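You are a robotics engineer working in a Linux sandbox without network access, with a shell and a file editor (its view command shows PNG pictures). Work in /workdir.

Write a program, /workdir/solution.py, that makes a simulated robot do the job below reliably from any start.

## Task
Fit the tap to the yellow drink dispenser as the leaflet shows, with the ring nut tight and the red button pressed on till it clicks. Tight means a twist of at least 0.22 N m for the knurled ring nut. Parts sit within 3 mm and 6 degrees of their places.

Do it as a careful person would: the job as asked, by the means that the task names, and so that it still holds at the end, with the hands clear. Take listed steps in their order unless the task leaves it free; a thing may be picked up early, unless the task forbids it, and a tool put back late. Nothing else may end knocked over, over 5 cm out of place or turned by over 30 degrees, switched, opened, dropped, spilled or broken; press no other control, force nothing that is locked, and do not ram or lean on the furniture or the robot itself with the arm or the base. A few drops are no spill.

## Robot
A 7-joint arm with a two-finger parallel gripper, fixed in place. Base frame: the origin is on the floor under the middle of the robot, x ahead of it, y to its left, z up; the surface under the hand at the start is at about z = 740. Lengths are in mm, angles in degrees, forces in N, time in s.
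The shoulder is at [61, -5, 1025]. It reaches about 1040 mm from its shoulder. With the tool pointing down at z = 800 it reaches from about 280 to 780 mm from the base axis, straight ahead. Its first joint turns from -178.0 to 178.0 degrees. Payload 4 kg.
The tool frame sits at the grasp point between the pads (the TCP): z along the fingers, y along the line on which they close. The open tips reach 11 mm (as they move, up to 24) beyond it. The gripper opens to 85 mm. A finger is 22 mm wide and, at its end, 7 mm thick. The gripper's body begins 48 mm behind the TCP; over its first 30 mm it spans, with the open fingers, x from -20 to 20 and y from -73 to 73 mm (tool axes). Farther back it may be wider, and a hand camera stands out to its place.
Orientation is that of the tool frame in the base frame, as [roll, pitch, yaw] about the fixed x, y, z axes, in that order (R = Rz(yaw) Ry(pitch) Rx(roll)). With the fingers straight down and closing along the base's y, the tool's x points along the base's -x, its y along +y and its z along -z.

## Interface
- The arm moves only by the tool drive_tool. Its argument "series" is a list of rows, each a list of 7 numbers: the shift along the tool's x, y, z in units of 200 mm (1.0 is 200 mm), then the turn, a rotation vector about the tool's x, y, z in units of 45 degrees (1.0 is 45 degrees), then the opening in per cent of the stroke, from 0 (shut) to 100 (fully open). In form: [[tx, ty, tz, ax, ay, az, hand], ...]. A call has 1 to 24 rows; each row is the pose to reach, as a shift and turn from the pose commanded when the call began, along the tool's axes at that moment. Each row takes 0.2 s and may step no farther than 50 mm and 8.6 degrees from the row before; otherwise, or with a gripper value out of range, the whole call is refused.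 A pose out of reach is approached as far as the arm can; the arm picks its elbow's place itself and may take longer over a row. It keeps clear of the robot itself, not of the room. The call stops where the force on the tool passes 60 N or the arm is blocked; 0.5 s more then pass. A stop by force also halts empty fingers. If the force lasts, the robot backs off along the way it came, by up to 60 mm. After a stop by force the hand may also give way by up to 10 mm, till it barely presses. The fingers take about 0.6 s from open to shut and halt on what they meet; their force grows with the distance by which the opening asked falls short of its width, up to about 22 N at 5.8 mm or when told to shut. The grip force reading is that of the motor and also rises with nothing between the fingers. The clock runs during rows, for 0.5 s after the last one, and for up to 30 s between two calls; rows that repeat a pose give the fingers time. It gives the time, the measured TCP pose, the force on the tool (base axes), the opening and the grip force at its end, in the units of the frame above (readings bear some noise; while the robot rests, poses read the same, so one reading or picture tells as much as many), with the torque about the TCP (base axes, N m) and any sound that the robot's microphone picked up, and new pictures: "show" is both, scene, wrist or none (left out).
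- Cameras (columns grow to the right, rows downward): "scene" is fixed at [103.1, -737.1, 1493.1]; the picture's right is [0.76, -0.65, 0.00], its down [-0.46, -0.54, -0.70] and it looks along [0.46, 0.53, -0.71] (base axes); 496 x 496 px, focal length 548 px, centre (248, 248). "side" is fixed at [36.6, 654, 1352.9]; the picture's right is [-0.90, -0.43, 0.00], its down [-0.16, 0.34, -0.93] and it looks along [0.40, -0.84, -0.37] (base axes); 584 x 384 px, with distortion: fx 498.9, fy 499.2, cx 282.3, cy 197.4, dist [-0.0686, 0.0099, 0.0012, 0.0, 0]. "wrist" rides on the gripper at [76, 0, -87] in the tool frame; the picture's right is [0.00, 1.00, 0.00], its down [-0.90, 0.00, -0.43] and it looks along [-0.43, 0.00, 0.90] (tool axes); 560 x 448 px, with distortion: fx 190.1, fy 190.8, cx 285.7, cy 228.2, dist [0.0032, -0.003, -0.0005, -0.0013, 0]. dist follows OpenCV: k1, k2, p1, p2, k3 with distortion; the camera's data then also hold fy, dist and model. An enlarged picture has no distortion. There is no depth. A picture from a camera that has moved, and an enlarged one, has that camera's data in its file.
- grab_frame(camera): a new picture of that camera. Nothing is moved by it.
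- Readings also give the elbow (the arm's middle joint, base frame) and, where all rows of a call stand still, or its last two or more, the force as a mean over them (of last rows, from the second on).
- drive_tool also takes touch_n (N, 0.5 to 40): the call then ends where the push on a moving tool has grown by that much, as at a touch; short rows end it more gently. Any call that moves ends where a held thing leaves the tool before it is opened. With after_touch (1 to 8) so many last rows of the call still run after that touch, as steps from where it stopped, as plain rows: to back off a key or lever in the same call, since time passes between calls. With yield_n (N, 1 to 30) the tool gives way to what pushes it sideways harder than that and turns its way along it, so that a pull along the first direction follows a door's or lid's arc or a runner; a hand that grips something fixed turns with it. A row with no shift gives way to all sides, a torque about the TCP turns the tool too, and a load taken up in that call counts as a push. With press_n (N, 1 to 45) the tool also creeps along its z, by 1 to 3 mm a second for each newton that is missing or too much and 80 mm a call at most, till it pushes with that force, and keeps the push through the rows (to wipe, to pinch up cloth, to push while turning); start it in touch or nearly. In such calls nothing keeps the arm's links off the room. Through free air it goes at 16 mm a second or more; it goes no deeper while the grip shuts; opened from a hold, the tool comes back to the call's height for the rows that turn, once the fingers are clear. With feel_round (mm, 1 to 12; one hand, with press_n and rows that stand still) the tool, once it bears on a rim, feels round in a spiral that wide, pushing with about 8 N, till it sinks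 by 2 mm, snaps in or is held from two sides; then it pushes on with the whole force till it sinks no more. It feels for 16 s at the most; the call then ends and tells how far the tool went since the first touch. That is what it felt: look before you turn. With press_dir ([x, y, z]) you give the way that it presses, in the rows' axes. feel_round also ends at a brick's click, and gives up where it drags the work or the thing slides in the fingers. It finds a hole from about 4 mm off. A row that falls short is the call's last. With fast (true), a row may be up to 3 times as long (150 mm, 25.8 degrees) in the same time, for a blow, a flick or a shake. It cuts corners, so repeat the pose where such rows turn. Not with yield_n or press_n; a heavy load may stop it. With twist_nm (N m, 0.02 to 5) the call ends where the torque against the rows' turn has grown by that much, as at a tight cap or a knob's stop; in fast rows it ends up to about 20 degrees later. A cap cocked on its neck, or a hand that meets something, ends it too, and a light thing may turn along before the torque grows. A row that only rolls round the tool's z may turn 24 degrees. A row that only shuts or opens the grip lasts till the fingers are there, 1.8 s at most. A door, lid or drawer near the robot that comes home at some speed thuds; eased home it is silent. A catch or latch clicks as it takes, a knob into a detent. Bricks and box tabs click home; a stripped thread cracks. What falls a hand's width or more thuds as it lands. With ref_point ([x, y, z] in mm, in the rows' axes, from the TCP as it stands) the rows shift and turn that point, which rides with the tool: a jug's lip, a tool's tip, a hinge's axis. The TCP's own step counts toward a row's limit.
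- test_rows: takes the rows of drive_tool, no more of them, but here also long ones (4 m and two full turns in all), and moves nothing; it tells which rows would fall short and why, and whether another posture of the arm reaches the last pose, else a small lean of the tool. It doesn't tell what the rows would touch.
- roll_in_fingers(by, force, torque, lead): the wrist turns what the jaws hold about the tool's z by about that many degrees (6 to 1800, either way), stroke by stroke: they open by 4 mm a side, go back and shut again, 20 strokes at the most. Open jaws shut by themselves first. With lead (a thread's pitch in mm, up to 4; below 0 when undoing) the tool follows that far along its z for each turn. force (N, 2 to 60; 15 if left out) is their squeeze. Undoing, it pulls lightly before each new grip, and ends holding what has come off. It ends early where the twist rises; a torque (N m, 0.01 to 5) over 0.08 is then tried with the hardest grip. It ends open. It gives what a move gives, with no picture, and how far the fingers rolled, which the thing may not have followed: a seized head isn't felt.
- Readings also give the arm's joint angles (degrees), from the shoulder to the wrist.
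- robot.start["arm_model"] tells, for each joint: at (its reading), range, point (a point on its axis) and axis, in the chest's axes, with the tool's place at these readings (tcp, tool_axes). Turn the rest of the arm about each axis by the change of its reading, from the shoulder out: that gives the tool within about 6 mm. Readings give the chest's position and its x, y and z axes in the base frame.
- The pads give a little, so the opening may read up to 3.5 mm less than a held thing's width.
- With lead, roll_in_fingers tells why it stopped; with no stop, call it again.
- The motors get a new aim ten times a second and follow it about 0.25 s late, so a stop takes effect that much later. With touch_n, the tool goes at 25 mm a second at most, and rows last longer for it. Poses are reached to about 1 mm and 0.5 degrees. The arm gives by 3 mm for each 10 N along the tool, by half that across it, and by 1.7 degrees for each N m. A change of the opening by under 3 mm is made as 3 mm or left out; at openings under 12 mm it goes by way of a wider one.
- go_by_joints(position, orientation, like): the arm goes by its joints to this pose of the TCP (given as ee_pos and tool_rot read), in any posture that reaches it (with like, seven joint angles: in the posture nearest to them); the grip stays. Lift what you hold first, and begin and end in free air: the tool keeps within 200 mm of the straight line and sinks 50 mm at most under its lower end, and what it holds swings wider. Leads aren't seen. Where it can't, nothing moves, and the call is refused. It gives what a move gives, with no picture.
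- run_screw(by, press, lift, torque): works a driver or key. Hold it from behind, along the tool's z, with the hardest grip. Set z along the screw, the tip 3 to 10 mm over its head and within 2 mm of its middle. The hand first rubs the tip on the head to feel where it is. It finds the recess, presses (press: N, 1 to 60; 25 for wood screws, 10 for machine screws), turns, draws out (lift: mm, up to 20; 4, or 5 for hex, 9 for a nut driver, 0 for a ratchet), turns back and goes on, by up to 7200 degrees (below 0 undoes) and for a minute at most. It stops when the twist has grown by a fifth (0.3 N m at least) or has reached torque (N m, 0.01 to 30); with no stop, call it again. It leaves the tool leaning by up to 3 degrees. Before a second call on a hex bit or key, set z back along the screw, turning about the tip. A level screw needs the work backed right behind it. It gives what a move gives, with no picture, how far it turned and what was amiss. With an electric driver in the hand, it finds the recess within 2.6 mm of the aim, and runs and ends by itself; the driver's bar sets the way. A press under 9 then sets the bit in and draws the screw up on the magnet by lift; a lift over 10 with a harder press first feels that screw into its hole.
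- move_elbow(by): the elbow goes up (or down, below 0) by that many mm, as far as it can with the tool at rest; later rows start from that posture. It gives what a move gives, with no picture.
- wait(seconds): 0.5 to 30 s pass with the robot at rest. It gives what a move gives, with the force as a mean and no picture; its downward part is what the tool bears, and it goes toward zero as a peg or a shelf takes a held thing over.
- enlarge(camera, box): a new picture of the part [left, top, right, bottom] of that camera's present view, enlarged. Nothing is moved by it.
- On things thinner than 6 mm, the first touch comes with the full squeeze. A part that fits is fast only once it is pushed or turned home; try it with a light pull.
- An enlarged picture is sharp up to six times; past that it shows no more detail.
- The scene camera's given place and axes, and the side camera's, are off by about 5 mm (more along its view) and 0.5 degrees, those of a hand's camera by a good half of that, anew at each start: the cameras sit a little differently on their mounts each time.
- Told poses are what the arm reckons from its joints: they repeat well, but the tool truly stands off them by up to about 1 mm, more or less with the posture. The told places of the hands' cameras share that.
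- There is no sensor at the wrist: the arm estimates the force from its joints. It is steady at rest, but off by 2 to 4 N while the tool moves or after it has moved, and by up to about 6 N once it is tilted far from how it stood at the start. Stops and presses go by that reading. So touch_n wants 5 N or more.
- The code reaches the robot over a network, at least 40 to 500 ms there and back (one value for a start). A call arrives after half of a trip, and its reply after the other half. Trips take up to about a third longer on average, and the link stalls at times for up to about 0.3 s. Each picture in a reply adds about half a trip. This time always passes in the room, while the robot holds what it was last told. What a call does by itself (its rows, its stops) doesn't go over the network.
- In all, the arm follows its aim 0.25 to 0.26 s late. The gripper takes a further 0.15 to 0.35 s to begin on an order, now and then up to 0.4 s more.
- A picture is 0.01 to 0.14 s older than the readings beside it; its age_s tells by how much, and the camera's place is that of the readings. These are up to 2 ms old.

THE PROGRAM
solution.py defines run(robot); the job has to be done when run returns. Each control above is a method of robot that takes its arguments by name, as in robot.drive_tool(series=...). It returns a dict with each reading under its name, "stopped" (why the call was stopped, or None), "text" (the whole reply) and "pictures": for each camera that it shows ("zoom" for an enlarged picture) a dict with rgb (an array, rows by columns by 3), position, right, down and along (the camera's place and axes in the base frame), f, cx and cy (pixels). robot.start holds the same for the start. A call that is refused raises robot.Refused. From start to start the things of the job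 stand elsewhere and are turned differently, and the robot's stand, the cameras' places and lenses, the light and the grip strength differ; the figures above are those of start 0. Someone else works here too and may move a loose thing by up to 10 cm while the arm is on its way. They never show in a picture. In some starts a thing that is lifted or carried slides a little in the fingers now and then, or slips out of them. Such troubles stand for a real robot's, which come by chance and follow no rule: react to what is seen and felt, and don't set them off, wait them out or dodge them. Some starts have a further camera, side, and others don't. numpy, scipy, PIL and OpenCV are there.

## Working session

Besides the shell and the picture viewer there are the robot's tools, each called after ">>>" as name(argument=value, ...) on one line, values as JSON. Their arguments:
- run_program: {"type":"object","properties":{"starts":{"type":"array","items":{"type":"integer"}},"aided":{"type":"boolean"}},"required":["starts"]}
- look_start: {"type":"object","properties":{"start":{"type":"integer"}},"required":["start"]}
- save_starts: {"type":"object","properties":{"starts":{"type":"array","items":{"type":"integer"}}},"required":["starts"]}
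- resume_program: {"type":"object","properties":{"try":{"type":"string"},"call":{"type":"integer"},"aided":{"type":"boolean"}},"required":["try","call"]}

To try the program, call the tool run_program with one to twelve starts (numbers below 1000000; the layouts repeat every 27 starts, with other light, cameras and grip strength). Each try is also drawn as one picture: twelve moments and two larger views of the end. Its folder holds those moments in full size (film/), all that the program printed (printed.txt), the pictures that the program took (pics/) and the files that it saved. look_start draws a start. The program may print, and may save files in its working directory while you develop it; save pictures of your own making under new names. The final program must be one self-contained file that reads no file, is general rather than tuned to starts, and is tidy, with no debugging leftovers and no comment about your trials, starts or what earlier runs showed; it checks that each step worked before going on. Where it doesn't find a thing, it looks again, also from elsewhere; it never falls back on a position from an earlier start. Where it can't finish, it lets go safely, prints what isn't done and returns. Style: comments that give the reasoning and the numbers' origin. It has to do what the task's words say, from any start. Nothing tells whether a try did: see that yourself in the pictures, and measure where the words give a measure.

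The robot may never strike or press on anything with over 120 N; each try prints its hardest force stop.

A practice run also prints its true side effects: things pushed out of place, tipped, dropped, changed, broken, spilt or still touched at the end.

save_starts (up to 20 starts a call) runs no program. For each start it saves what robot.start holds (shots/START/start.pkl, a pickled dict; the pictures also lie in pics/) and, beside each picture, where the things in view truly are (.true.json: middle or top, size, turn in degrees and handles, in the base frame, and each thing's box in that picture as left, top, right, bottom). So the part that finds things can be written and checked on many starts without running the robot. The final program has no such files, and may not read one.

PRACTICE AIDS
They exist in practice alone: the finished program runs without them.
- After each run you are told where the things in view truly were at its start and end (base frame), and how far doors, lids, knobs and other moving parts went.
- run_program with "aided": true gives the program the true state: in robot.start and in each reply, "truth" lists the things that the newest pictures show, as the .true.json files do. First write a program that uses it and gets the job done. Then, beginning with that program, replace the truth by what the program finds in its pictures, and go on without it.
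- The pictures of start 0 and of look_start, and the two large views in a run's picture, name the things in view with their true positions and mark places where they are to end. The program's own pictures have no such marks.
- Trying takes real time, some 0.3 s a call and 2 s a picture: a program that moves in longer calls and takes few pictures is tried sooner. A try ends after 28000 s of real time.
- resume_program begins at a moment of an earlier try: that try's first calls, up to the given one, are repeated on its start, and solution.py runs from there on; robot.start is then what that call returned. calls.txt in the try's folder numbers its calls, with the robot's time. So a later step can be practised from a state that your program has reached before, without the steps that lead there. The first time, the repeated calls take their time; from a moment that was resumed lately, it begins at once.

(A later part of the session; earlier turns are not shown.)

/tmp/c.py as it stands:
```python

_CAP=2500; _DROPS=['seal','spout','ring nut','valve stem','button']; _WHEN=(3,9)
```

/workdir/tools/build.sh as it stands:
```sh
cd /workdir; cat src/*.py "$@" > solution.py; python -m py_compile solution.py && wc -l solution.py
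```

View /workdir/runs/049_start16/film.png

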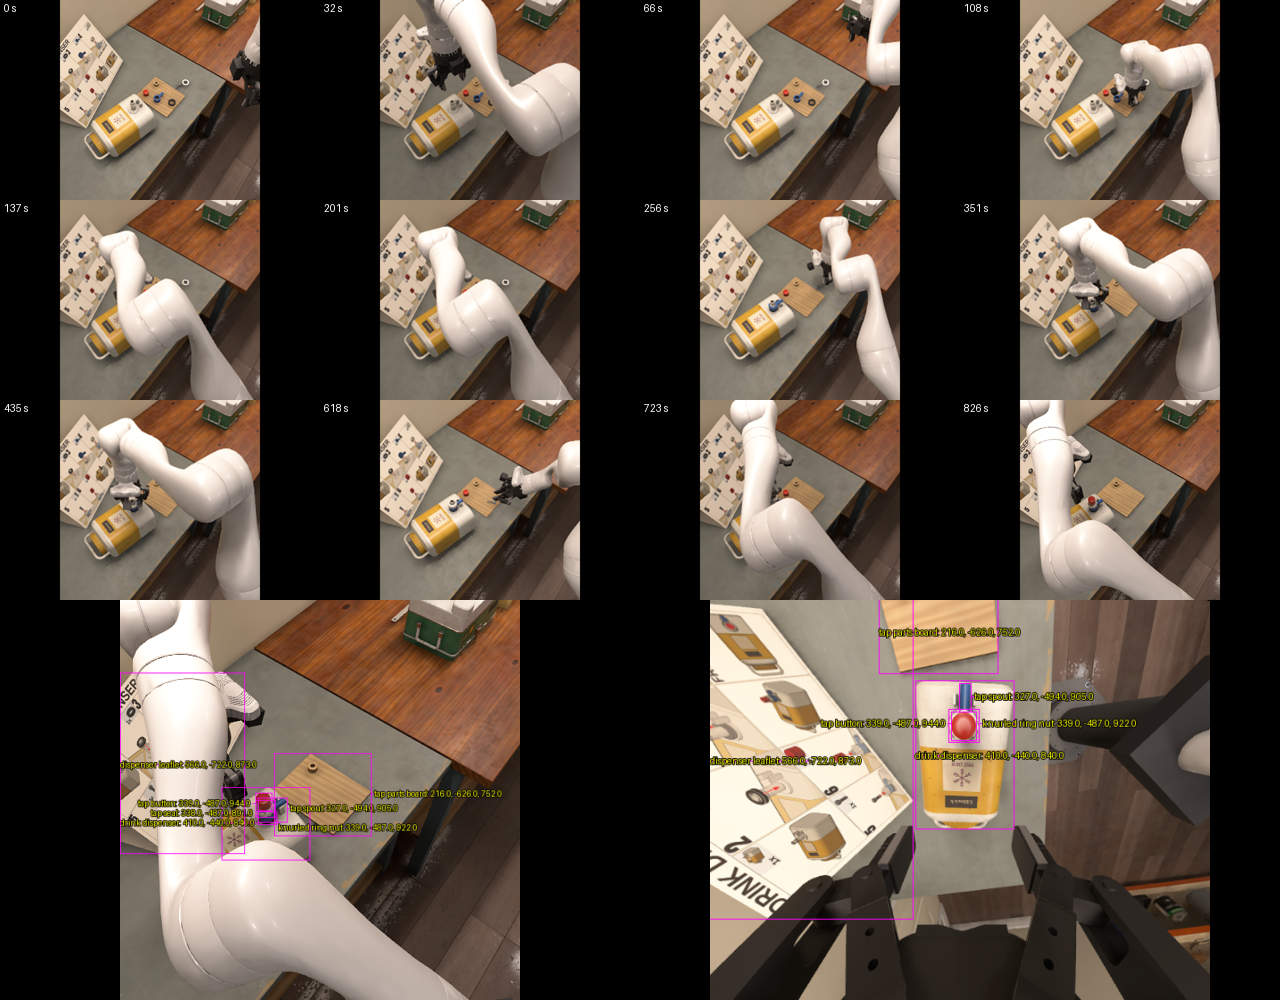

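```bash
cd /workdir && ls runs/049_start16 runs/049_start16/pics | head -120 | tr '\n' ' '; cat tools/nutangle.py | head -40
```

```text
runs/049_start16: calls.txt film film.png pics printed.txt solution.py  runs/049_start16/pics: 000_scene.json 000_scene.png 000_side.json 000_side.png 000_wrist.json 000_wrist.png 001_scene.json 001_scene.png 005_zoom.json 005_zoom.png 007_zoom.json 007_zoom.png 008_zoom.json 008_zoom.png 011_zoom.json 011_zoom.png 018_zoom.json 018_zoom.png 021_zoom.json 021_zoom.png 023_zoom.json 023_zoom.png 026_zoom.json 026_zoom.png 028_zoom.json 028_zoom.png 031_zoom.json 031_zoom.png 032_zoom.json 032_zoom.png 035_zoom.json 035_zoom.png 038_zoom.json 038_zoom.png 040_zoom.json 040_zoom.png 043_zoom.json 043_zoom.png 046_zoom.json 046_zoom.png 048_zoom.json 048_zoom.png 054_zoom.json 054_zoom.png 055_zoom.json 055_zoom.png 066_zoom.json 066_zoom.png 070_zoom.json 070_zoom.png 071_zoom.json 071_zoom.png 077_zoom.json 077_zoom.png 091_zoom.json 091_zoom.png 094_zoom.json 094_zoom.png 096_zoom.json 096_zoom.png 099_zoom.json 099_zoom.png 104_zoom.json 104_zoom.png 105_zoom.json 105_zoom.png 115_zoom.json 115_zoom.png 118_zoom.json 118_zoom.png 119_zoom.json 119_zoom.png 123_zoom.json 123_zoom.png 132_zoom.json 132_zoom.png 134_zoom.json 134_zoom.png 137_zoom.json 137_zoom.png 139_zoom.json 139_zoom.png 144_zoom.json 144_zoom.png 145_zoom.json 145_zoom.png 156_zoom.json 156_zoom.png 159_zoom.json 159_zoom.png 160_zoom.json 160_zoom.png 163_zoom.json 163_zoom.png 172_zoom.json 172_zoom.png 175_zoom.json 175_zoom.png 181_zoom.json 181_zoom.png 213_zoom.json 213_zoom.png 242_zoom.json 242_zoom.png 275_zoom.json 275_zoom.png 311_zoom.json 311_zoom.png 313_zoom.json 313_zoom.png 316_zoom.json import pickle,glob,sys,re
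for f in sorted(sum([glob.glob(f'/workdir/runs/{a}*/log.pkl') for a in sys.argv[1:]],[])):
    L=pickle.load(open(f,'rb')); A=[]
    for l in L:
        T={t['name'].split()[-1]:t for t in l['truth'] or []}
        if 'nut' in T and 'dispenser' in T and 919<T['nut']['centre'][2]<929 and T['nut']['tilt']<5:
            a=(T['nut']['yaw']-T['dispenser']['yaw'])%360
            if not A or abs(A[-1][0]-a)>1.5: A.append((a,T['nut']['centre'][2],T['dispenser']['yaw']))
    if len(A)>1:
        steps=[(a[0]-b[0]+20)%360-20 for a,b in zip(A,A[1:])]
        g=re.findall(r'> stroke.*\n.* w [\d.]+ ([\d.]+)',open(f.replace('log.pkl','trace.txt')).read())
        print(f.split('/')[3],'grip',g[:1],'z0',A[0][1],'steps',steps,'total',sum(steps),'disp turned',A[-1][2]-A[0][2])
```

>>> run_program(starts=[21,22,23,24,25,26])

```text
start 21: the program ran to its end; ended at 630 s after 364 calls; force stops 0; side effects: none; picture: runs/050_start21/film.png
truly, at the start (base frame, mm): drink dispenser middle [560.0, -167.0, 840.0], turned -147.0 degrees; tap seal middle [433.0, -437.0, 752.0], turned -33.0 degrees; tap spout middle [493.0, -424.0, 758.0], turned -90.0 degrees; valve stem middle [553.0, -478.0, 768.0], turned -90.0 degrees; knurled ring nut middle [512.0, -567.0, 747.0], turned -170.0 degrees; tap button middle [540.0, -396.0, 759.0], turned 66.0 degrees
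truly, at the end (base frame, mm): drink dispenser middle [511.0, -205.0, 840.0], turned -147.0 degrees; tap seal middle [439.0, -252.0, 891.0], turned 138.0 degrees; tap spout middle [427.0, -259.0, 905.0], turned -148.0 degrees; valve stem middle [439.0, -252.0, 930.0], turned 73.0 degrees; knurled ring nut middle [439.0, -252.0, 922.0], turned 9.0 degrees; tap button middle [439.0, -252.0, 944.0], turned 50.0 degrees; tap parts board middle [495.0, -440.0, 752.0], turned -90.0 degrees; dispenser leaflet middle [830.0, -193.0, 873.0], turned -90.0 degrees
The tap is fitted.

start 22: the program ran to its end; ended at 792 s after 411 calls; force stops 0; side effects: none; picture: runs/050_start22/film.png
truly, at the start (base frame, mm): drink dispenser middle [350.0, -430.0, 840.0], turned -160.0 degrees; tap seal middle [132.0, -535.0, 752.0], turned -134.0 degrees; tap spout middle [160.0, -593.0, 758.0], turned -134.0 degrees; valve stem middle [6.0, -608.0, 760.0], turned -78.0 degrees; knurled ring nut middle [68.0, -731.0, 747.0], turned -70.0 degrees; tap button middle [228.0, -627.0, 759.0], turned 160.0 degrees
truly, at the end (base frame, mm): drink dispenser middle [349.0, -431.0, 840.0], turned -161.0 degrees; tap seal middle [268.0, -460.0, 891.0], turned -123.0 degrees; tap spout middle [255.0, -464.0, 905.0], turned -161.0 degrees; valve stem middle [267.0, -460.0, 930.0], turned -73.0 degrees; knurled ring nut middle [268.0, -459.0, 922.0], turned 70.0 degrees; tap button middle [268.0, -459.0, 944.0], turned -11.0 degrees; tap parts board middle [151.0, -605.0, 752.0], turned -134.0 degrees; dispenser leaflet middle [462.0, -757.0, 873.0], turned -131.0 degrees
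The tap is fitted.

start 23: the program ran to its end; ended at 599 s after 352 calls; force stops 0; side effects: none; picture: runs/050_start23/film.png
truly, at the start (base frame, mm): drink dispenser middle [354.0, -456.0, 840.0], turned -72.0 degrees; tap seal middle [128.0, -555.0, 752.0], turned -135.0 degrees; tap spout middle [155.0, -613.0, 758.0], turned -135.0 degrees; valve stem middle [101.0, -667.0, 768.0], turned 51.0 degrees; knurled ring nut middle [41.0, -682.0, 747.0], turned -50.0 degrees; tap button middle [214.0, -641.0, 759.0], turned -135.0 degrees
truly, at the end (base frame, mm): drink dispenser middle [356.0, -457.0, 840.0], turned -73.0 degrees; tap seal middle [381.0, -539.0, 891.0], turned -37.0 degrees; tap spout middle [384.0, -552.0, 905.0], turned -73.0 degrees; valve stem middle [380.0, -538.0, 930.0], turned -21.0 degrees; knurled ring nut middle [381.0, -539.0, 922.0], turned -133.0 degrees; tap button middle [381.0, -539.0, 944.0], turned 142.0 degrees; dispenser leaflet middle [437.0, -759.0, 873.0], turned -136.0 degrees; tap parts board middle [145.0, -626.0, 752.0], turned -135.0 degrees
The tap is fitted.

start 24: the program ran to its end; ended at 694 s after 362 calls; force stops 0; side effects: none; picture: runs/050_start24/film.png
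truly, at the start (base frame, mm): drink dispenser middle [396.0, -455.0, 840.0], turned 88.0 degrees; tap seal middle [203.0, -550.0, 752.0], turned -136.0 degrees; tap spout middle [174.0, -615.0, 758.0], turned 74.0 degrees; valve stem middle [95.0, -705.0, 760.0], turned -15.0 degrees; knurled ring nut middle [144.0, -722.0, 747.0], turned 132.0 degrees; tap button middle [288.0, -637.0, 759.0], turned -136.0 degrees
truly, at the end (base frame, mm): drink dispenser middle [393.0, -455.0, 840.0], turned 87.0 degrees; tap seal middle [397.0, -369.0, 891.0], turned -58.0 degrees; tap spout middle [398.0, -356.0, 905.0], turned 87.0 degrees; valve stem middle [397.0, -369.0, 930.0], turned 72.0 degrees; knurled ring nut middle [398.0, -370.0, 922.0], turned -173.0 degrees; tap button middle [398.0, -370.0, 944.0], turned 141.0 degrees; tap parts board middle [219.0, -621.0, 752.0], turned -136.0 degrees; dispenser leaflet middle [604.0, -750.0, 873.0], turned -134.0 degrees
The tap is fitted.

start 25: the program ran to its end; ended at 651 s after 354 calls; force stops 0; side effects: none; picture: runs/050_start25/film.png
truly, at the start (base frame, mm): drink dispenser middle [357.0, -362.0, 840.0], turned -165.0 degrees; tap seal middle [132.0, -485.0, 752.0], turned -126.0 degrees; tap spout middle [168.0, -538.0, 758.0], turned -126.0 degrees; valve stem middle [90.0, -672.0, 760.0], turned 151.0 degrees; knurled ring nut middle [18.0, -623.0, 747.0], turned -97.0 degrees; tap button middle [231.0, -557.0, 759.0], turned -126.0 degrees
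truly, at the end (base frame, mm): drink dispenser middle [358.0, -365.0, 840.0], turned -168.0 degrees; tap seal middle [274.0, -383.0, 891.0], turned -125.0 degrees; tap spout middle [261.0, -386.0, 905.0], turned -168.0 degrees; valve stem middle [274.0, -383.0, 930.0], turned -19.0 degrees; knurled ring nut middle [274.0, -383.0, 922.0], turned -81.0 degrees; tap button middle [274.0, -383.0, 944.0], turned 46.0 degrees; tap parts board middle [160.0, -553.0, 752.0], turned -126.0 degrees; dispenser leaflet middle [509.0, -709.0, 873.0], turned -130.0 degrees
truly, parts that move: brown mailer front wall turns from 90 (shut) to 0 (open) degrees: 0 at the start, 0 to 0 on the way, 0 at the end
The tap is fitted.

start 26: the program ran to its end; ended at 567 s after 350 calls; force stops 0; side effects: none; picture: runs/050_start26/film.png
truly, at the start (base frame, mm): drink dispenser middle [267.0, -531.0, 840.0], turned -41.0 degrees; tap seal middle [89.0, -590.0, 752.0], turned -136.0 degrees; tap spout middle [115.0, -649.0, 758.0], turned -136.0 degrees; valve stem middle [84.0, -714.0, 768.0], turned -44.0 degrees; knurled ring nut middle [5.0, -771.0, 747.0], turned -134.0 degrees; tap button middle [174.0, -678.0, 759.0], turned -136.0 degrees
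truly, at the end (base frame, mm): drink dispenser middle [269.0, -529.0, 840.0], turned -44.0 degrees; tap seal middle [330.0, -589.0, 891.0], turned 1.0 degrees; tap spout middle [340.0, -598.0, 905.0], turned -45.0 degrees; valve stem middle [330.0, -589.0, 930.0], turned -88.0 degrees; knurled ring nut middle [330.0, -589.0, 922.0], turned -125.0 degrees; tap button middle [330.0, -589.0, 944.0], turned -8.0 degrees; tap parts board middle [105.0, -661.0, 752.0], turned -136.0 degrees; dispenser leaflet middle [448.0, -816.0, 873.0], turned -142.0 degrees
The tap is fitted.
```

```bash
cd /workdir && cp solution.py solution_12of12.py.keep && echo "_CAP=2000" > /tmp/c.py && sh tools/build.sh /tmp/c.py dev/debug.py
```

```text
1728 solution.py
```

>>> run_program(starts=[43,70,97,124,151,178,42,44,46,49], aided=true)

```text
start 43: the program ran to its end; ended at 744 s after 419 calls; force stops 0; side effects: none; picture: runs/051_start43/film.png
truly, at the start (base frame, mm): drink dispenser middle [409.0, -438.0, 840.0], turned -146.0 degrees; tap seal middle [167.0, -579.0, 752.0], turned -139.0 degrees; tap spout middle [225.0, -613.0, 758.0], turned -135.0 degrees; valve stem middle [127.0, -672.0, 746.0], turned 119.0 degrees; knurled ring nut middle [83.0, -688.0, 747.0], turned 172.0 degrees; tap button middle [285.0, -641.0, 759.0], turned -135.0 degrees; tap parts board middle [216.0, -626.0, 752.0], turned -135.0 degrees
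truly, at the end (base frame, mm): drink dispenser middle [408.0, -439.0, 840.0], turned -146.0 degrees; tap seal middle [337.0, -486.0, 891.0], turned 64.0 degrees; tap spout middle [325.0, -494.0, 905.0], turned -144.0 degrees; knurled ring nut middle [337.0, -486.0, 922.0], turned 7.0 degrees; tap button middle [337.0, -486.0, 944.0], turned 54.0 degrees; dispenser leaflet middle [565.0, -722.0, 873.0], turned -114.0 degrees; tap parts board middle [216.0, -623.0, 752.0], turned -136.0 degrees
The tap is fitted.
ok ok ok pick place! set_down pick place! set_down ok ok
END real 791 s, 419 calls, 89 looks

start 70: the program ran to its end; ended at 1594 s after 560 calls; force stops 0; side effects: tap stem on the floor; picture: runs/051_start70/film.png
truly, at the start (base frame, mm): drink dispenser middle [409.0, -438.0, 840.0], turned -146.0 degrees; tap seal middle [167.0, -579.0, 752.0], turned -139.0 degrees; tap spout middle [225.0, -613.0, 758.0], turned -135.0 degrees; valve stem middle [127.0, -672.0, 746.0], turned 119.0 degrees; knurled ring nut middle [83.0, -688.0, 747.0], turned 172.0 degrees; tap button middle [285.0, -641.0, 759.0], turned -135.0 degrees
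truly, at the end (base frame, mm): drink dispenser middle [411.0, -441.0, 840.0], turned -148.0 degrees; tap seal middle [339.0, -486.0, 891.0], turned 63.0 degrees; tap spout middle [327.0, -493.0, 905.0], turned -148.0 degrees; valve stem middle [-398.0, -215.0, 7.0], turned 59.0 degrees; knurled ring nut middle [339.0, -485.0, 922.0], turned 9.0 degrees; tap button middle [285.0, -640.0, 759.0], turned -136.0 degrees
Not finished: the valve stem is not to be seen. Still to be fitted: valve stem, button.
ok ok ok pick place! set_down pick place! set_down pick! on_stub!
END real 1492 s, 560 calls, 165 looks

start 97: the program ran to its end; ended at 866 s after 437 calls; force stops 0; side effects: none; picture: runs/051_start97/film.png
truly, at the start (base frame, mm): drink dispenser middle [409.0, -438.0, 840.0], turned -146.0 degrees; tap seal middle [168.0, -579.0, 752.0], turned -139.0 degrees; tap spout middle [226.0, -613.0, 758.0], turned -135.0 degrees; valve stem middle [127.0, -672.0, 746.0], turned 119.0 degrees; knurled ring nut middle [83.0, -688.0, 747.0], turned 172.0 degrees; tap button middle [285.0, -641.0, 759.0], turned -135.0 degrees
truly, at the end (base frame, mm): drink dispenser middle [413.0, -444.0, 840.0], turned -151.0 degrees; tap seal middle [338.0, -486.0, 891.0], turned 71.0 degrees; tap spout middle [326.0, -493.0, 905.0], turned -151.0 degrees; valve stem middle [338.0, -486.0, 930.0], turned 64.0 degrees; knurled ring nut middle [339.0, -486.0, 922.0], turned 8.0 degrees; tap button middle [339.0, -486.0, 944.0], turned -126.0 degrees; dispenser leaflet middle [566.0, -722.0, 873.0], turned -114.0 degrees; tap parts board middle [216.0, -625.0, 752.0], turned -135.0 degrees
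The tap is fitted.
pick! ok ok ok pick place! set_down pick place! set_down ok ok
END real 854 s, 437 calls, 93 looks

start 124: the program ran to its end; ended at 922 s after 428 calls; force stops 0; side effects: none; picture: runs/051_start124/film.png
truly, at the start (base frame, mm): drink dispenser middle [409.0, -438.0, 840.0], turned -146.0 degrees; tap seal middle [168.0, -579.0, 752.0], turned -139.0 degrees; tap spout middle [226.0, -613.0, 758.0], turned -135.0 degrees; valve stem middle [127.0, -672.0, 746.0], turned 119.0 degrees; knurled ring nut middle [83.0, -688.0, 747.0], turned 172.0 degrees; tap button middle [285.0, -641.0, 759.0], turned -135.0 degrees; tap parts board middle [216.0, -626.0, 752.0], turned -135.0 degrees
truly, at the end (base frame, mm): drink dispenser middle [412.0, -442.0, 840.0], turned -148.0 degrees; tap seal middle [339.0, -486.0, 891.0], turned 62.0 degrees; tap spout middle [328.0, -494.0, 905.0], turned -148.0 degrees; valve stem middle [339.0, -487.0, 930.0], turned -116.0 degrees; knurled ring nut middle [340.0, -486.0, 922.0], turned 11.0 degrees; tap button middle [340.0, -487.0, 945.0], turned 56.0 degrees; dispenser leaflet middle [566.0, -722.0, 873.0], turned -114.0 degrees; tap parts board middle [216.0, -626.0, 752.0], turned -135.0 degrees
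The tap is fitted.
ok ok ok pick place! set_down pick place! set_down ok ok
END real 846 s, 428 calls, 89 looks

start 151: the program ran to its end; ended at 936 s after 443 calls; force stops 0; side effects: none; picture: runs/051_start151/film.png
truly, at the start (base frame, mm): drink dispenser middle [409.0, -438.0, 840.0], turned -146.0 degrees; tap seal middle [167.0, -579.0, 752.0], turned -139.0 degrees; tap spout middle [225.0, -613.0, 758.0], turned -135.0 degrees; valve stem middle [127.0, -672.0, 746.0], turned 119.0 degrees; knurled ring nut middle [83.0, -688.0, 747.0], turned 172.0 degrees; tap button middle [285.0, -641.0, 759.0], turned -135.0 degrees
truly, at the end (base frame, mm): drink dispenser middle [409.0, -439.0, 840.0], turned -146.0 degrees; tap seal middle [338.0, -487.0, 891.0], turned 65.0 degrees; tap spout middle [327.0, -494.0, 905.0], turned -146.0 degrees; valve stem middle [338.0, -487.0, 930.0], turned -113.0 degrees; knurled ring nut middle [338.0, -487.0, 922.0], turned 15.0 degrees; tap button middle [338.0, -487.0, 944.0], turned -125.0 degrees; dispenser leaflet middle [565.0, -722.0, 873.0], turned -114.0 degrees; tap parts board middle [215.0, -626.0, 752.0], turned -135.0 degrees
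The tap is fitted.
ok ok ok pick place! set_down pick place! set_down pick place! set_down ok ok
END real 904 s, 443 calls, 98 looks

start 178: the program ran to its end; ended at 858 s after 431 calls; force stops 0; side effects: none; picture: runs/051_start178/film.png
truly, at the start (base frame, mm): drink dispenser middle [409.0, -438.0, 840.0], turned -146.0 degrees; tap seal middle [168.0, -579.0, 752.0], turned -139.0 degrees; tap spout middle [226.0, -613.0, 758.0], turned -135.0 degrees; valve stem middle [127.0, -672.0, 746.0], turned 119.0 degrees; knurled ring nut middle [83.0, -688.0, 747.0], turned 172.0 degrees; tap button middle [285.0, -641.0, 759.0], turned -135.0 degrees
truly, at the end (base frame, mm): drink dispenser middle [411.0, -442.0, 840.0], turned -149.0 degrees; tap seal middle [338.0, -487.0, 891.0], turned 62.0 degrees; tap spout middle [326.0, -494.0, 905.0], turned -149.0 degrees; valve stem middle [337.0, -487.0, 930.0], turned 9.0 degrees; knurled ring nut middle [338.0, -487.0, 922.0], turned 2.0 degrees; tap button middle [338.0, -487.0, 945.0], turned 56.0 degrees; dispenser leaflet middle [566.0, -722.0, 873.0], turned -114.0 degrees; tap parts board middle [216.0, -626.0, 752.0], turned -135.0 degrees
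The tap is fitted.
ok ok ok pick place! set_down pick place! set_down pick place! ok ok
END real 868 s, 431 calls, 97 looks

start 42: the program ran to its end; ended at 846 s after 445 calls; force stops 0; side effects: none; picture: runs/051_start42/film.png
truly, at the start (base frame, mm): drink dispenser middle [516.0, -219.0, 840.0], turned 179.0 degrees; tap seal middle [495.0, -437.0, 752.0], turned -166.0 degrees; tap spout middle [500.0, -502.0, 758.0], turned -169.0 degrees; valve stem middle [553.0, -626.0, 760.0], turned -19.0 degrees; knurled ring nut middle [455.0, -584.0, 747.0], turned -18.0 degrees; tap button middle [557.0, -445.0, 759.0], turned -95.0 degrees; tap parts board middle [494.0, -478.0, 752.0], turned -95.0 degrees
truly, at the end (base frame, mm): drink dispenser middle [515.0, -220.0, 840.0], turned 179.0 degrees; tap seal middle [429.0, -218.0, 891.0], turned -37.0 degrees; tap spout middle [415.0, -218.0, 905.0], turned 179.0 degrees; valve stem middle [429.0, -219.0, 930.0], turned 40.0 degrees; knurled ring nut middle [430.0, -218.0, 922.0], turned 88.0 degrees; tap button middle [430.0, -218.0, 944.0], turned 35.0 degrees; tap parts board middle [494.0, -478.0, 752.0], turned -95.0 degrees; dispenser leaflet middle [840.0, -361.0, 873.0], turned -82.0 degrees
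The tap is fitted.
ok ok ok pick place! set_down pick place! set_down ok ok
END real 793 s, 445 calls, 98 looks

start 44: the program ran to its end; ended at 656 s after 353 calls; force stops 0; side effects: none; picture: runs/051_start44/film.png
truly, at the start (base frame, mm): drink dispenser middle [464.0, -193.0, 840.0], turned 16.0 degrees; tap seal middle [383.0, -402.0, 752.0], turned -90.0 degrees; tap spout middle [443.0, -424.0, 758.0], turned -90.0 degrees; valve stem middle [467.0, -564.0, 760.0], turned -125.0 degrees; knurled ring nut middle [406.0, -503.0, 755.0], turned 149.0 degrees; tap button middle [504.0, -436.0, 759.0], turned -179.0 degrees; tap parts board middle [445.0, -440.0, 752.0], turned -90.0 degrees
truly, at the end (base frame, mm): drink dispenser middle [465.0, -189.0, 840.0], turned 12.0 degrees; tap seal middle [549.0, -171.0, 891.0], turned -119.0 degrees; tap spout middle [563.0, -168.0, 905.0], turned 12.0 degrees; valve stem middle [549.0, -171.0, 930.0], turned -153.0 degrees; knurled ring nut middle [549.0, -171.0, 922.0], turned 107.0 degrees; tap button middle [549.0, -171.0, 944.0], turned 143.0 degrees; tap parts board middle [445.0, -440.0, 752.0], turned -90.0 degrees; dispenser leaflet middle [806.0, -311.0, 873.0], turned -94.0 degrees
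The tap is fitted.
ok ok ok ok ok
END real 606 s, 353 calls, 75 looks

start 46: the program ran to its end; ended at 616 s after 365 calls; force stops 0; side effects: none; picture: runs/051_start46/film.png
truly, at the start (base frame, mm): drink dispenser middle [394.0, -559.0, 840.0], turned 106.0 degrees; tap seal middle [163.0, -590.0, 752.0], turned -135.0 degrees; tap spout middle [182.0, -656.0, 758.0], turned 59.0 degrees; valve stem middle [105.0, -742.0, 760.0], turned 3.0 degrees; knurled ring nut middle [42.0, -716.0, 747.0], turned 173.0 degrees; tap button middle [249.0, -677.0, 759.0], turned -135.0 degrees
truly, at the end (base frame, mm): drink dispenser middle [449.0, -535.0, 840.0], turned 105.0 degrees; tap seal middle [427.0, -452.0, 891.0], turned -40.0 degrees; tap spout middle [424.0, -440.0, 905.0], turned 104.0 degrees; valve stem middle [427.0, -453.0, 930.0], turned 168.0 degrees; knurled ring nut middle [427.0, -453.0, 922.0], turned -95.0 degrees; tap button middle [427.0, -453.0, 944.0], turned -51.0 degrees; dispenser leaflet middle [553.0, -798.0, 873.0], turned -132.0 degrees; tap parts board middle [180.0, -661.0, 752.0], turned -135.0 degrees
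The tap is fitted.
ok ok ok ok ok
END real 594 s, 365 calls, 85 looks

start 49: the program ran to its end; ended at 624 s after 346 calls; force stops 0; side effects: none; picture: runs/051_start49/film.png
truly, at the start (base frame, mm): drink dispenser middle [350.0, -430.0, 840.0], turned -160.0 degrees; tap seal middle [132.0, -535.0, 752.0], turned -134.0 degrees; tap spout middle [160.0, -593.0, 758.0], turned -134.0 degrees; valve stem middle [6.0, -608.0, 760.0], turned -78.0 degrees; knurled ring nut middle [68.0, -731.0, 747.0], turned -70.0 degrees; tap button middle [228.0, -627.0, 759.0], turned 160.0 degrees
truly, at the end (base frame, mm): drink dispenser middle [349.0, -430.0, 840.0], turned -160.0 degrees; tap seal middle [268.0, -459.0, 891.0], turned -118.0 degrees; tap spout middle [255.0, -464.0, 905.0], turned -160.0 degrees; valve stem middle [268.0, -459.0, 930.0], turned -48.0 degrees; knurled ring nut middle [269.0, -459.0, 922.0], turned -40.0 degrees; tap button middle [269.0, -459.0, 944.0], turned -24.0 degrees; tap parts board middle [151.0, -606.0, 752.0], turned -134.0 degrees; dispenser leaflet middle [462.0, -757.0, 873.0], turned -131.0 degrees
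The tap is fitted.
ok ok ok ok ok
END real 620 s, 346 calls, 75 looks
```

```bash
cd /workdir && grep -A150 "> fit_part valve" runs/051_start70/trace.txt | grep -v "    fit \|measure_stub" | cut -c1-190 | head -130
```

```text
  > fit_part valve stem ring nut #271
  > pick valve stem #271
  > search valve stem  #271
  > confirm valve stem  #271
      #272 drive 14 452.6 [22.2, -636.2, 1039.5] [-180.0, 0.3, 172.3] F [-2.2, 1.2, -1.1] Tz 0.01 w 85.2 0.0 j7 -81.9
      #274 drive 14 456.3 [76.5, -637.9, 1039.4] [-179.7, 0.1, -97.7] F [-3.1, 1.3, 0.4] Tz -0.2 w 85.2 0.1 j7 0.4
    spot [51, 52] valve stem 0.29@0[ 110 -685  768]
  < confirm False
      #276 drive 9 460.2 [35.5, -637.2, 1039.4] [-179.6, 0.2, -142.7] F [0.5, 1.5, 0.4] Tz -0.07 w 85.2 0.1 j7 -39.2
    spot [53] valve stem 0.58@85[ 127 -672  747] 0.48@0[ 101 -682  768] 0.34@180[ 110 -682  768]
  > confirm valve stem  #277
      #278 drive 9 469.4 [57.0, -638.1, 1039.5] [-179.9, -0.1, 174.0] F [-3.6, -1.3, 0.2] Tz -0.03 w 85.2 0.0 j7 -83.9
      #280 drive 9 472.2 [70.1, -638.0, 1039.4] [-179.8, 0.1, -141.1] F [-2.2, -0.6, 0.7] Tz 0.02 w 85.2 0.0 j7 -41.0
      #282 drive 9 474.9 [110.0, -635.8, 1039.8] [-179.9, 0.1, -96.0] F [-3.0, -1.3, -0.7] Tz -0.03 w 85.2 0.0 j7 -1.0
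    spot [54, 55, 56] valve stem 0.51@85[ 127 -672  747] 0.47@84[ 126 -672  749] 0.31@180[ 113 -681  760]
  < confirm True [ 143.19 -660.49  744.96] axis [-0.8  -0.59  0.09]
  < search True [ 143.19 -660.49  744.96] axis [-0.8  -0.59  0.09]
  > choose_grasp valve stem #283
  < choose_grasp [ 124.68 -674.16  766.08] polar [-59.05 -38.59 -23.14] pitch 130
  > hover valve stem #283
      #284 drive 11 497.0 [123.8, -672.2, 1028.7] [-179.7, -44.9, -144.0] F [-5.0, -0.1, -1.0] Tz 0.28 w 26.8 0.1 j7 -54.3
      #285 drive 20 504.1 [124.4, -672.7, 868.9] [-179.8, -44.9, -144.0] F [-2.7, 1.9, -0.3] Tz 0.41 w 26.8 0.0 j7 -59.7
      #286 drive 7 506.8 [124.2, -672.7, 821.0] [-179.8, -44.9, -144.0] F [-2.4, 1.0, 0.6] Tz 0.39 w 26.4 0.1 j7 -61.6
  < hover True
  > choose_grasp valve stem #288
  < choose_grasp [ 124.56 -674.31  766.08] polar [-59.83 -38.91 -22.61] pitch 130
  > take valve stem #288
      #289 drive 2 511.5 [124.2, -672.5, 781.6] [-179.9, -44.8, -144.7] F [-1.8, 2.0, 0.2] Tz 0.1 w 26.8 0.2 j7 -64.2
      #290 drive 2 512.6 [124.7, -673.5, 781.9] [-179.9, -44.8, -144.8] F [-2.5, 2.6, -0.5] Tz 0.48 w 26.8 0.0 j7 -64.3
      #291 drive 2 513.6 [125.1, -673.5, 781.9] [-179.7, -45.3, -144.4] F [-2.9, 1.4, -0.2] Tz 0.18 w 26.8 0.1 j7 -64.1
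      #292 drive 2 514.7 [124.9, -674.4, 782.2] [-179.9, -44.8, -144.2] F [-3.5, 0.5, -0.2] Tz 0.16 w 26.8 0.1 j7 -63.8
      #293 drive 7 516.9 [125.5, -674.2, 765.8] [-179.9, -44.8, -144.2] F [-3.2, 1.7, 1.7] Tz 0.26 w 26.4 0.0 j7 -63.1
      #294 drive 2 518.3 [125.4, -674.3, 765.8] [-179.9, -44.8, -144.7] F [-3.3, 0.6, 0.6] Tz 0.16 w 14.8 43.4 j7 -63.6
      #295 drive 4 519.8 [125.4, -673.9, 783.9] [-179.9, -44.8, -144.7] F [-2.6, -0.4, -0.9] Tz 0.06 w 14.8 43.1 j7 -62.8
      #296 drive 2 520.9 [125.6, -674.1, 818.8] [179.9, -45.1, -144.6] F [-3.0, 1.2, -0.5] Tz 0.15 w 14.8 43.6 j7 -61.7
  > inspect valve stem #296
  < inspect True [-31.11   0.37  -0.99] axis [ 0.78 -0.01  0.63] x [-0.63  0.    0.78] n 4
  < take True
  < pick True
  > place valve stem #297
  < place False
      #298 drive 2 524.5 [125.6, -674.0, 818.4] [179.9, -45.0, -144.6] F [-3.1, 1.1, -0.4] Tz 0.17 w 14.8 44.0 j7 -61.6
  > set_down valve stem #298
      #299 drive 14 529.6 [165.5, -578.0, 1028.1] [-171.5, -35.1, 157.9] F [-2.9, -0.1, 1.7] Tz -0.14 w 14.8 43.5 j7 -106.3
      #300 drive 2 530.7 [165.6, -578.1, 1028.1] [-171.5, -35.1, 158.0] F [-2.9, -0.1, 1.6] Tz -0.17 w 14.8 43.9 j7 -106.3
      #301 drive 20 537.8 [164.5, -577.1, 869.7] [-176.9, -37.4, 159.3] F [-3.9, 2.1, 1.2] Tz 0.24 w 14.8 44.7 j7 -109.8
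      #302 drive 12 542.2 [165.0, -577.3, 782.2] [-179.7, -39.0, 160.5] F [-3.3, 0.8, -0.3] Tz 0.07 w 14.8 44.0 j7 -113.6
      #303 drive 2 543.2 [165.0, -577.4, 782.4] [-179.6, -39.0, 160.5] F [-3.2, 0.9, -0.1] Tz 0.1 w 14.8 44.3 j7 -113.6
      #304 drive 5 544.9 [164.9, -577.3, 774.2] [-179.6, -39.0, 160.5] F [-2.5, 2.2, 1.0] Tz -0.06 w 14.8 43.9 j7 -114.1
      #305 drive 2 546.0 [164.8, -577.4, 774.2] [-179.6, -39.0, 160.5] F [-2.6, 2.1, 1.0] Tz -0.04 w 14.8 43.9 j7 -114.1
      #306 drive 2 547.4 [164.8, -577.2, 773.6] [-179.7, -39.1, 160.5] F [-1.9, 1.6, 1.3] Tz -0.07 w 23.7 0.1 j7 -114.2
      #307 drive 5 549.1 [164.9, -577.2, 812.8] [-179.8, -39.1, 160.6] F [-4.2, 1.7, -2.5] Tz -0.28 w 23.7 0.1 j7 -112.6
  < set_down None
  > pick valve stem #307
  > search valve stem  #307
  > confirm valve stem  #307
      #308 drive 12 552.2 [103.2, -560.0, 1040.4] [-179.8, -0.2, 164.6] F [-3.1, 0.7, -0.8] Tz -0.23 w 85.2 0.0 j7 -84.2
      #310 drive 9 555.0 [109.3, -613.7, 1040.1] [179.8, 0.1, -150.7] F [-2.2, -0.1, 0.7] Tz -0.04 w 85.2 0.1 j7 -49.1
      #312 drive 9 557.7 [149.4, -633.3, 1039.8] [179.8, 0.0, -105.6] F [-3.0, -1.2, -1.4] Tz -0.09 w 85.2 0.0 j7 -13.4
    spot [60, 61, 62] valve stem 0.60@85[ 171 -578  755] 0.59@85[ 170 -578  756] 0.31@11[ 158 -572  742]
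  < confirm True [ 189.53 -584.83  752.96] axis [-0.94  0.32  0.09]
  < search True [ 189.53 -584.83  752.96] axis [-0.94  0.32  0.09]
  > choose_grasp valve stem #313
  < choose_grasp [ 145.61 -569.79  774.08] polar [ 62.54  39.93 -20.75] pitch 40
  > hover valve stem #313
      #314 drive 15 580.3 [147.1, -569.5, 1027.5] [179.6, -44.9, -18.8] F [-1.2, 1.4, -3.0] Tz -0.05 w 26.8 0.0 j7 111.1
      #315 drive 20 587.4 [146.7, -569.2, 868.3] [179.7, -44.9, -18.9] F [-1.6, 1.5, -0.5] Tz -0.07 w 26.8 0.2 j7 131.0
      #316 drive 6 589.9 [146.5, -569.3, 828.0] [179.7, -44.9, -18.9] F [-2.7, -0.4, 0.0] Tz 0.1 w 26.8 0.0 j7 135.8
  < hover True
    spot [63] holder 0.82@0[ 229 -692  756]
  > choose_grasp valve stem #318
  < choose_grasp [ 145.13 -570.    774.08] polar [ 63.53  40.28 -20.06] pitch 40
  > take valve stem #318
      #319 drive 2 594.4 [145.3, -569.7, 789.7] [-179.9, -45.1, -18.3] F [-1.6, 0.2, -1.0] Tz 0.14 w 26.8 0.0 j7 140.0
      #320 drive 2 595.5 [145.3, -569.6, 789.8] [180.0, -45.1, -18.2] F [-1.6, -0.2, -1.0] Tz 0.19 w 26.8 0.1 j7 140.0
      #321 drive 2 596.5 [144.5, -568.9, 788.8] [-179.9, -45.1, -17.8] F [0.0, 0.6, 0.0] Tz -0.09 w 26.8 0.1 j7 140.1
      #322 drive 2 597.6 [144.5, -569.0, 789.0] [-180.0, -45.1, -17.8] F [0.0, 0.7, 0.0] Tz -0.1 w 26.8 0.1 j7 140.1
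      #323 drive 7 599.7 [144.6, -569.2, 773.7] [-179.9, -45.1, -17.8] F [-1.9, -0.5, 1.2] Tz 0.06 w 26.8 0.2 j7 141.6
      #324 drive 2 601.4 [144.5, -569.4, 774.0] [-179.8, -44.7, -18.3] F [-1.7, 1.8, 0.0] Tz 0.06 w 14.8 43.4 j7 141.1
      #325 drive 4 602.9 [144.9, -568.8, 791.6] [-179.7, -44.7, -18.3] F [-1.2, -0.2, -1.3] Tz -0.28 w 14.8 43.4 j7 139.3
      #326 drive 2 603.9 [144.4, -569.2, 827.0] [-179.8, -44.8, -18.2] F [-2.1, 1.0, -0.5] Tz -0.07 w 14.8 43.7 j7 135.4
  > inspect valve stem #326
  < inspect True [18.02 -0.27 48.53] axis [-0.65  0.   -0.76] x [-0.76  0.    0.65] n 4
  < take True
  < pick True
  > place valve stem #327
  < place False
      #328 drive 2 606.0 [144.4, -569.0, 826.5] [-179.8, -44.7, -18.3] F [-2.0, 1.0, -0.4] Tz -0.04 w 14.8 43.2 j7 135.4
  > set_down valve stem #328
      #329 drive 20 609.5 [148.5, -574.1, 1028.6] [-141.2, -16.7, -78.6] F [-1.6, -1.0, -1.8] Tz -0.01 w 0.0 35.5 j7 49.1 heard: thud stopped in row 13: the held thing left the tool; the com
      #330 drive 2 610.5 [148.4, -573.9, 1028.3] [-141.2, -16.7, -78.6] F [-1.6, -0.5, -1.9] Tz -0.09 w 0.0 35.4 j7 49.1 heard: thud, thud, thud, thud
  < set_down None
  > pick valve stem #330
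  > search valve stem  #330
      #331 drive 19 615.8 [390.3, -388.8, 1040.7] [179.9, -0.3, 53.2] F [-1.3, 1.1, -1.3] Tz -0.07 w 84.8 0.1 j7 108.9
    spot [66] valve stem 0.28@85[ 416 -441  891]
      #333 drive 12 625.7 [446.6, -510.3, 1040.3] [-179.9, 0.1, -13.4] F [-4.2, -0.5, -0.7] Tz -0.04 w 84.8 0.0 j7 45.3
    spot [67] valve stem 0.32@180[ 449 -428  904] 0.27@85[ 450 -428  891]
      #335 drive 20 637.5 [86.1, -605.6, 1039.7] [-179.8, 0.1, -153.0] F [-0.9, 0.0, -2.0] Tz -0.08 w 84.8 0.0 j7 -50.0
    spot [68] valve stem 0.37@0[ 221 -692  760] 0.34@180[  62 -483  760] 0.33@85[  78 -455  747]
      #337 drive 6 646.3 [163.7, -630.8, 1039.7] [-180.0, -0.1, -130.8] F [-3.5, -0.3, -0.8] Tz 0.06 w 84.8 0.1 j7 -40.5
    spot [69] valve stem 0.36@180[ 222 -692  768]
      #339 drive 9 655.4 [34.6, -448.1, 1039.5] [-179.9, 0.0, -178.7] F [-0.5, -0.3, -2.8] Tz 0.04 w 84.8 0.0 j7 -60.6
    spot [70] valve stem 0.45@0[ 183 -328  768] 0.41@85[ 211 -310  755] 0.36@180[ 200 -318  768]
  > confirm valve stem  #340
      #341 drive 9 665.3 [136.6, -289.7, 1040.4] [-179.8, 0.2, 135.8] F [-2.3, -0.2, 0.8] Tz 0.0 w 84.8 0.0 j7 -119.2
      #343 drive 9 668.1 [113.0, -328.4, 1040.6] [179.8, 0.0, -179.6] F [-3.0, -0.3, -1.2] Tz -0.15 w 84.8 0.0 j7 -83.2
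      #345 drive 9 670.8 [135.0, -377.5, 1040.5] [179.9, 0.1, -134.4] F [-0.2, 3.0, -0.8] Tz 0.05 w 84.8 0.0 j7 -37.7
    spot [71, 72, 73] valve stem 0.12@85[ 188 -338  755] 0.11@0[ 198 -346  768] 0.09@5[ 194 -349  772]
  < confirm False
    spot [70] valve stem 0.41@85[ 211 -310  755] 0.36@180[ 200 -318  768] 0.28@0[  53 -337  768]
      #347 drive 11 691.4 [-15.6, -635.4, 1040.1] [-179.8, 0.1, -147.5] F [-2.4, -0.8, -1.5] Tz -0.17 w 84.8 0.1 j7 -39.6
    spot [74] valve stem 0.35@0[ -19 -573  760] 0.30@85[  16 -488  755]
      #349 drive 12 700.8 [214.7, -401.6, 1040.0] [-180.0, -0.2, -170.1] F [-1.7, -2.1, -0.2] Tz -0.25 w 84.8 0.0 j7 -74.5
    spot [75] valve stem 0.38@85[ 317 -215  755] 0.27@0[ 180 -309  760]
      #351 drive 13 710.4 [347.8, -571.0, 1040.4] [-179.7, 0.1, -95.1] F [-2.2, 1.5, -2.2] Tz -0.12 w 84.8 0.0 j7 -22.5
    spot [76] valve stem 0.36@85[ 496 -667  747] 0.28@0[ 521 -643  760] 0.27@180[ 519 -645  768]
      #353 drive 17 720.2 [-153.7, -423.8, 1039.5] [180.0, 0.1, 178.3] F [-0.9, -0.4, -0.5] Tz 0.06 w 84.8 0.0 j7 -37.4
    spot [77] valve stem 0.36@85[-111 -573  747] 0.34@180[-105 -336  760] 0.33@0[  56 -311  768]
      #355 drive 7 729.4 [-185.1, -590.7, 1039.7] [180.0, 0.3, -160.1] F [-2.5, 1.5, -1.4] Tz -0.02 w 84.8 0.1 j7 -36.3
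    spot [78] valve stem 0.42@85[-119 -670  747] 0.37@0[-152 -665  768] 0.31@180[-127 -471  768]
      #357 drive 20 740.2 [541.2, -422.1, 1040.3] [-180.0, -0.1, -13.0] F [-3.0, -0.9, -0.4] Tz -0.01 w 84.8 0.0 j7 36.2
      #358 drive 1 741.0 [540.8, -422.6, 1040.1] [-179.9, -0.1, -13.2] F [-2.7, -0.5, -0.8] Tz 0.06 w 84.8 0.1 j7 36.1
    spot [79] valve stem 0.41@0[ 612 -553  768] 0.38@85[ 560 -512  747] 0.32@180[ 571 -518  768]
      #360 drive 14 751.1 [442.4, -195.9, 1040.4] [-180.0, 0.1, 74.0] F [0.5, -1.6, 0.0] Tz -0.05 w 84.8 0.1 j7 107.6
    spot [80] valve stem 0.30@0[ 378 -174  760] 0.29@180[ 359 -134  760] 0.26@85[ 346 -205  747]
      #362 drive 20 762.3 [27.5, -465.7, 1040.3] [-179.8, -0.1, -82.6] F [-1.9, -2.3, -0.8] Tz -0.06 w 84.8 0.0 j7 36.9
      #363 drive 15 765.9 [-314.5, -319.2, 1039.3] [179.9, 0.1, 170.5] F [-1.6, -0.7, 1.2] Tz 0.02 w 84.8 0.0 j7 -14.1
    spot [81] valve stem 0.38@180[-330 -225  760] 0.36@85[-199 -487  755] 0.31@0[-160 -460  768]
      #365 drive 20 777.0 [321.7, -527.3, 1039.5] [179.7, 0.3, -48.3] F [-2.9, 0.2, 0.7] Tz -0.03 w 84.8 0.0 j7 33.8
```

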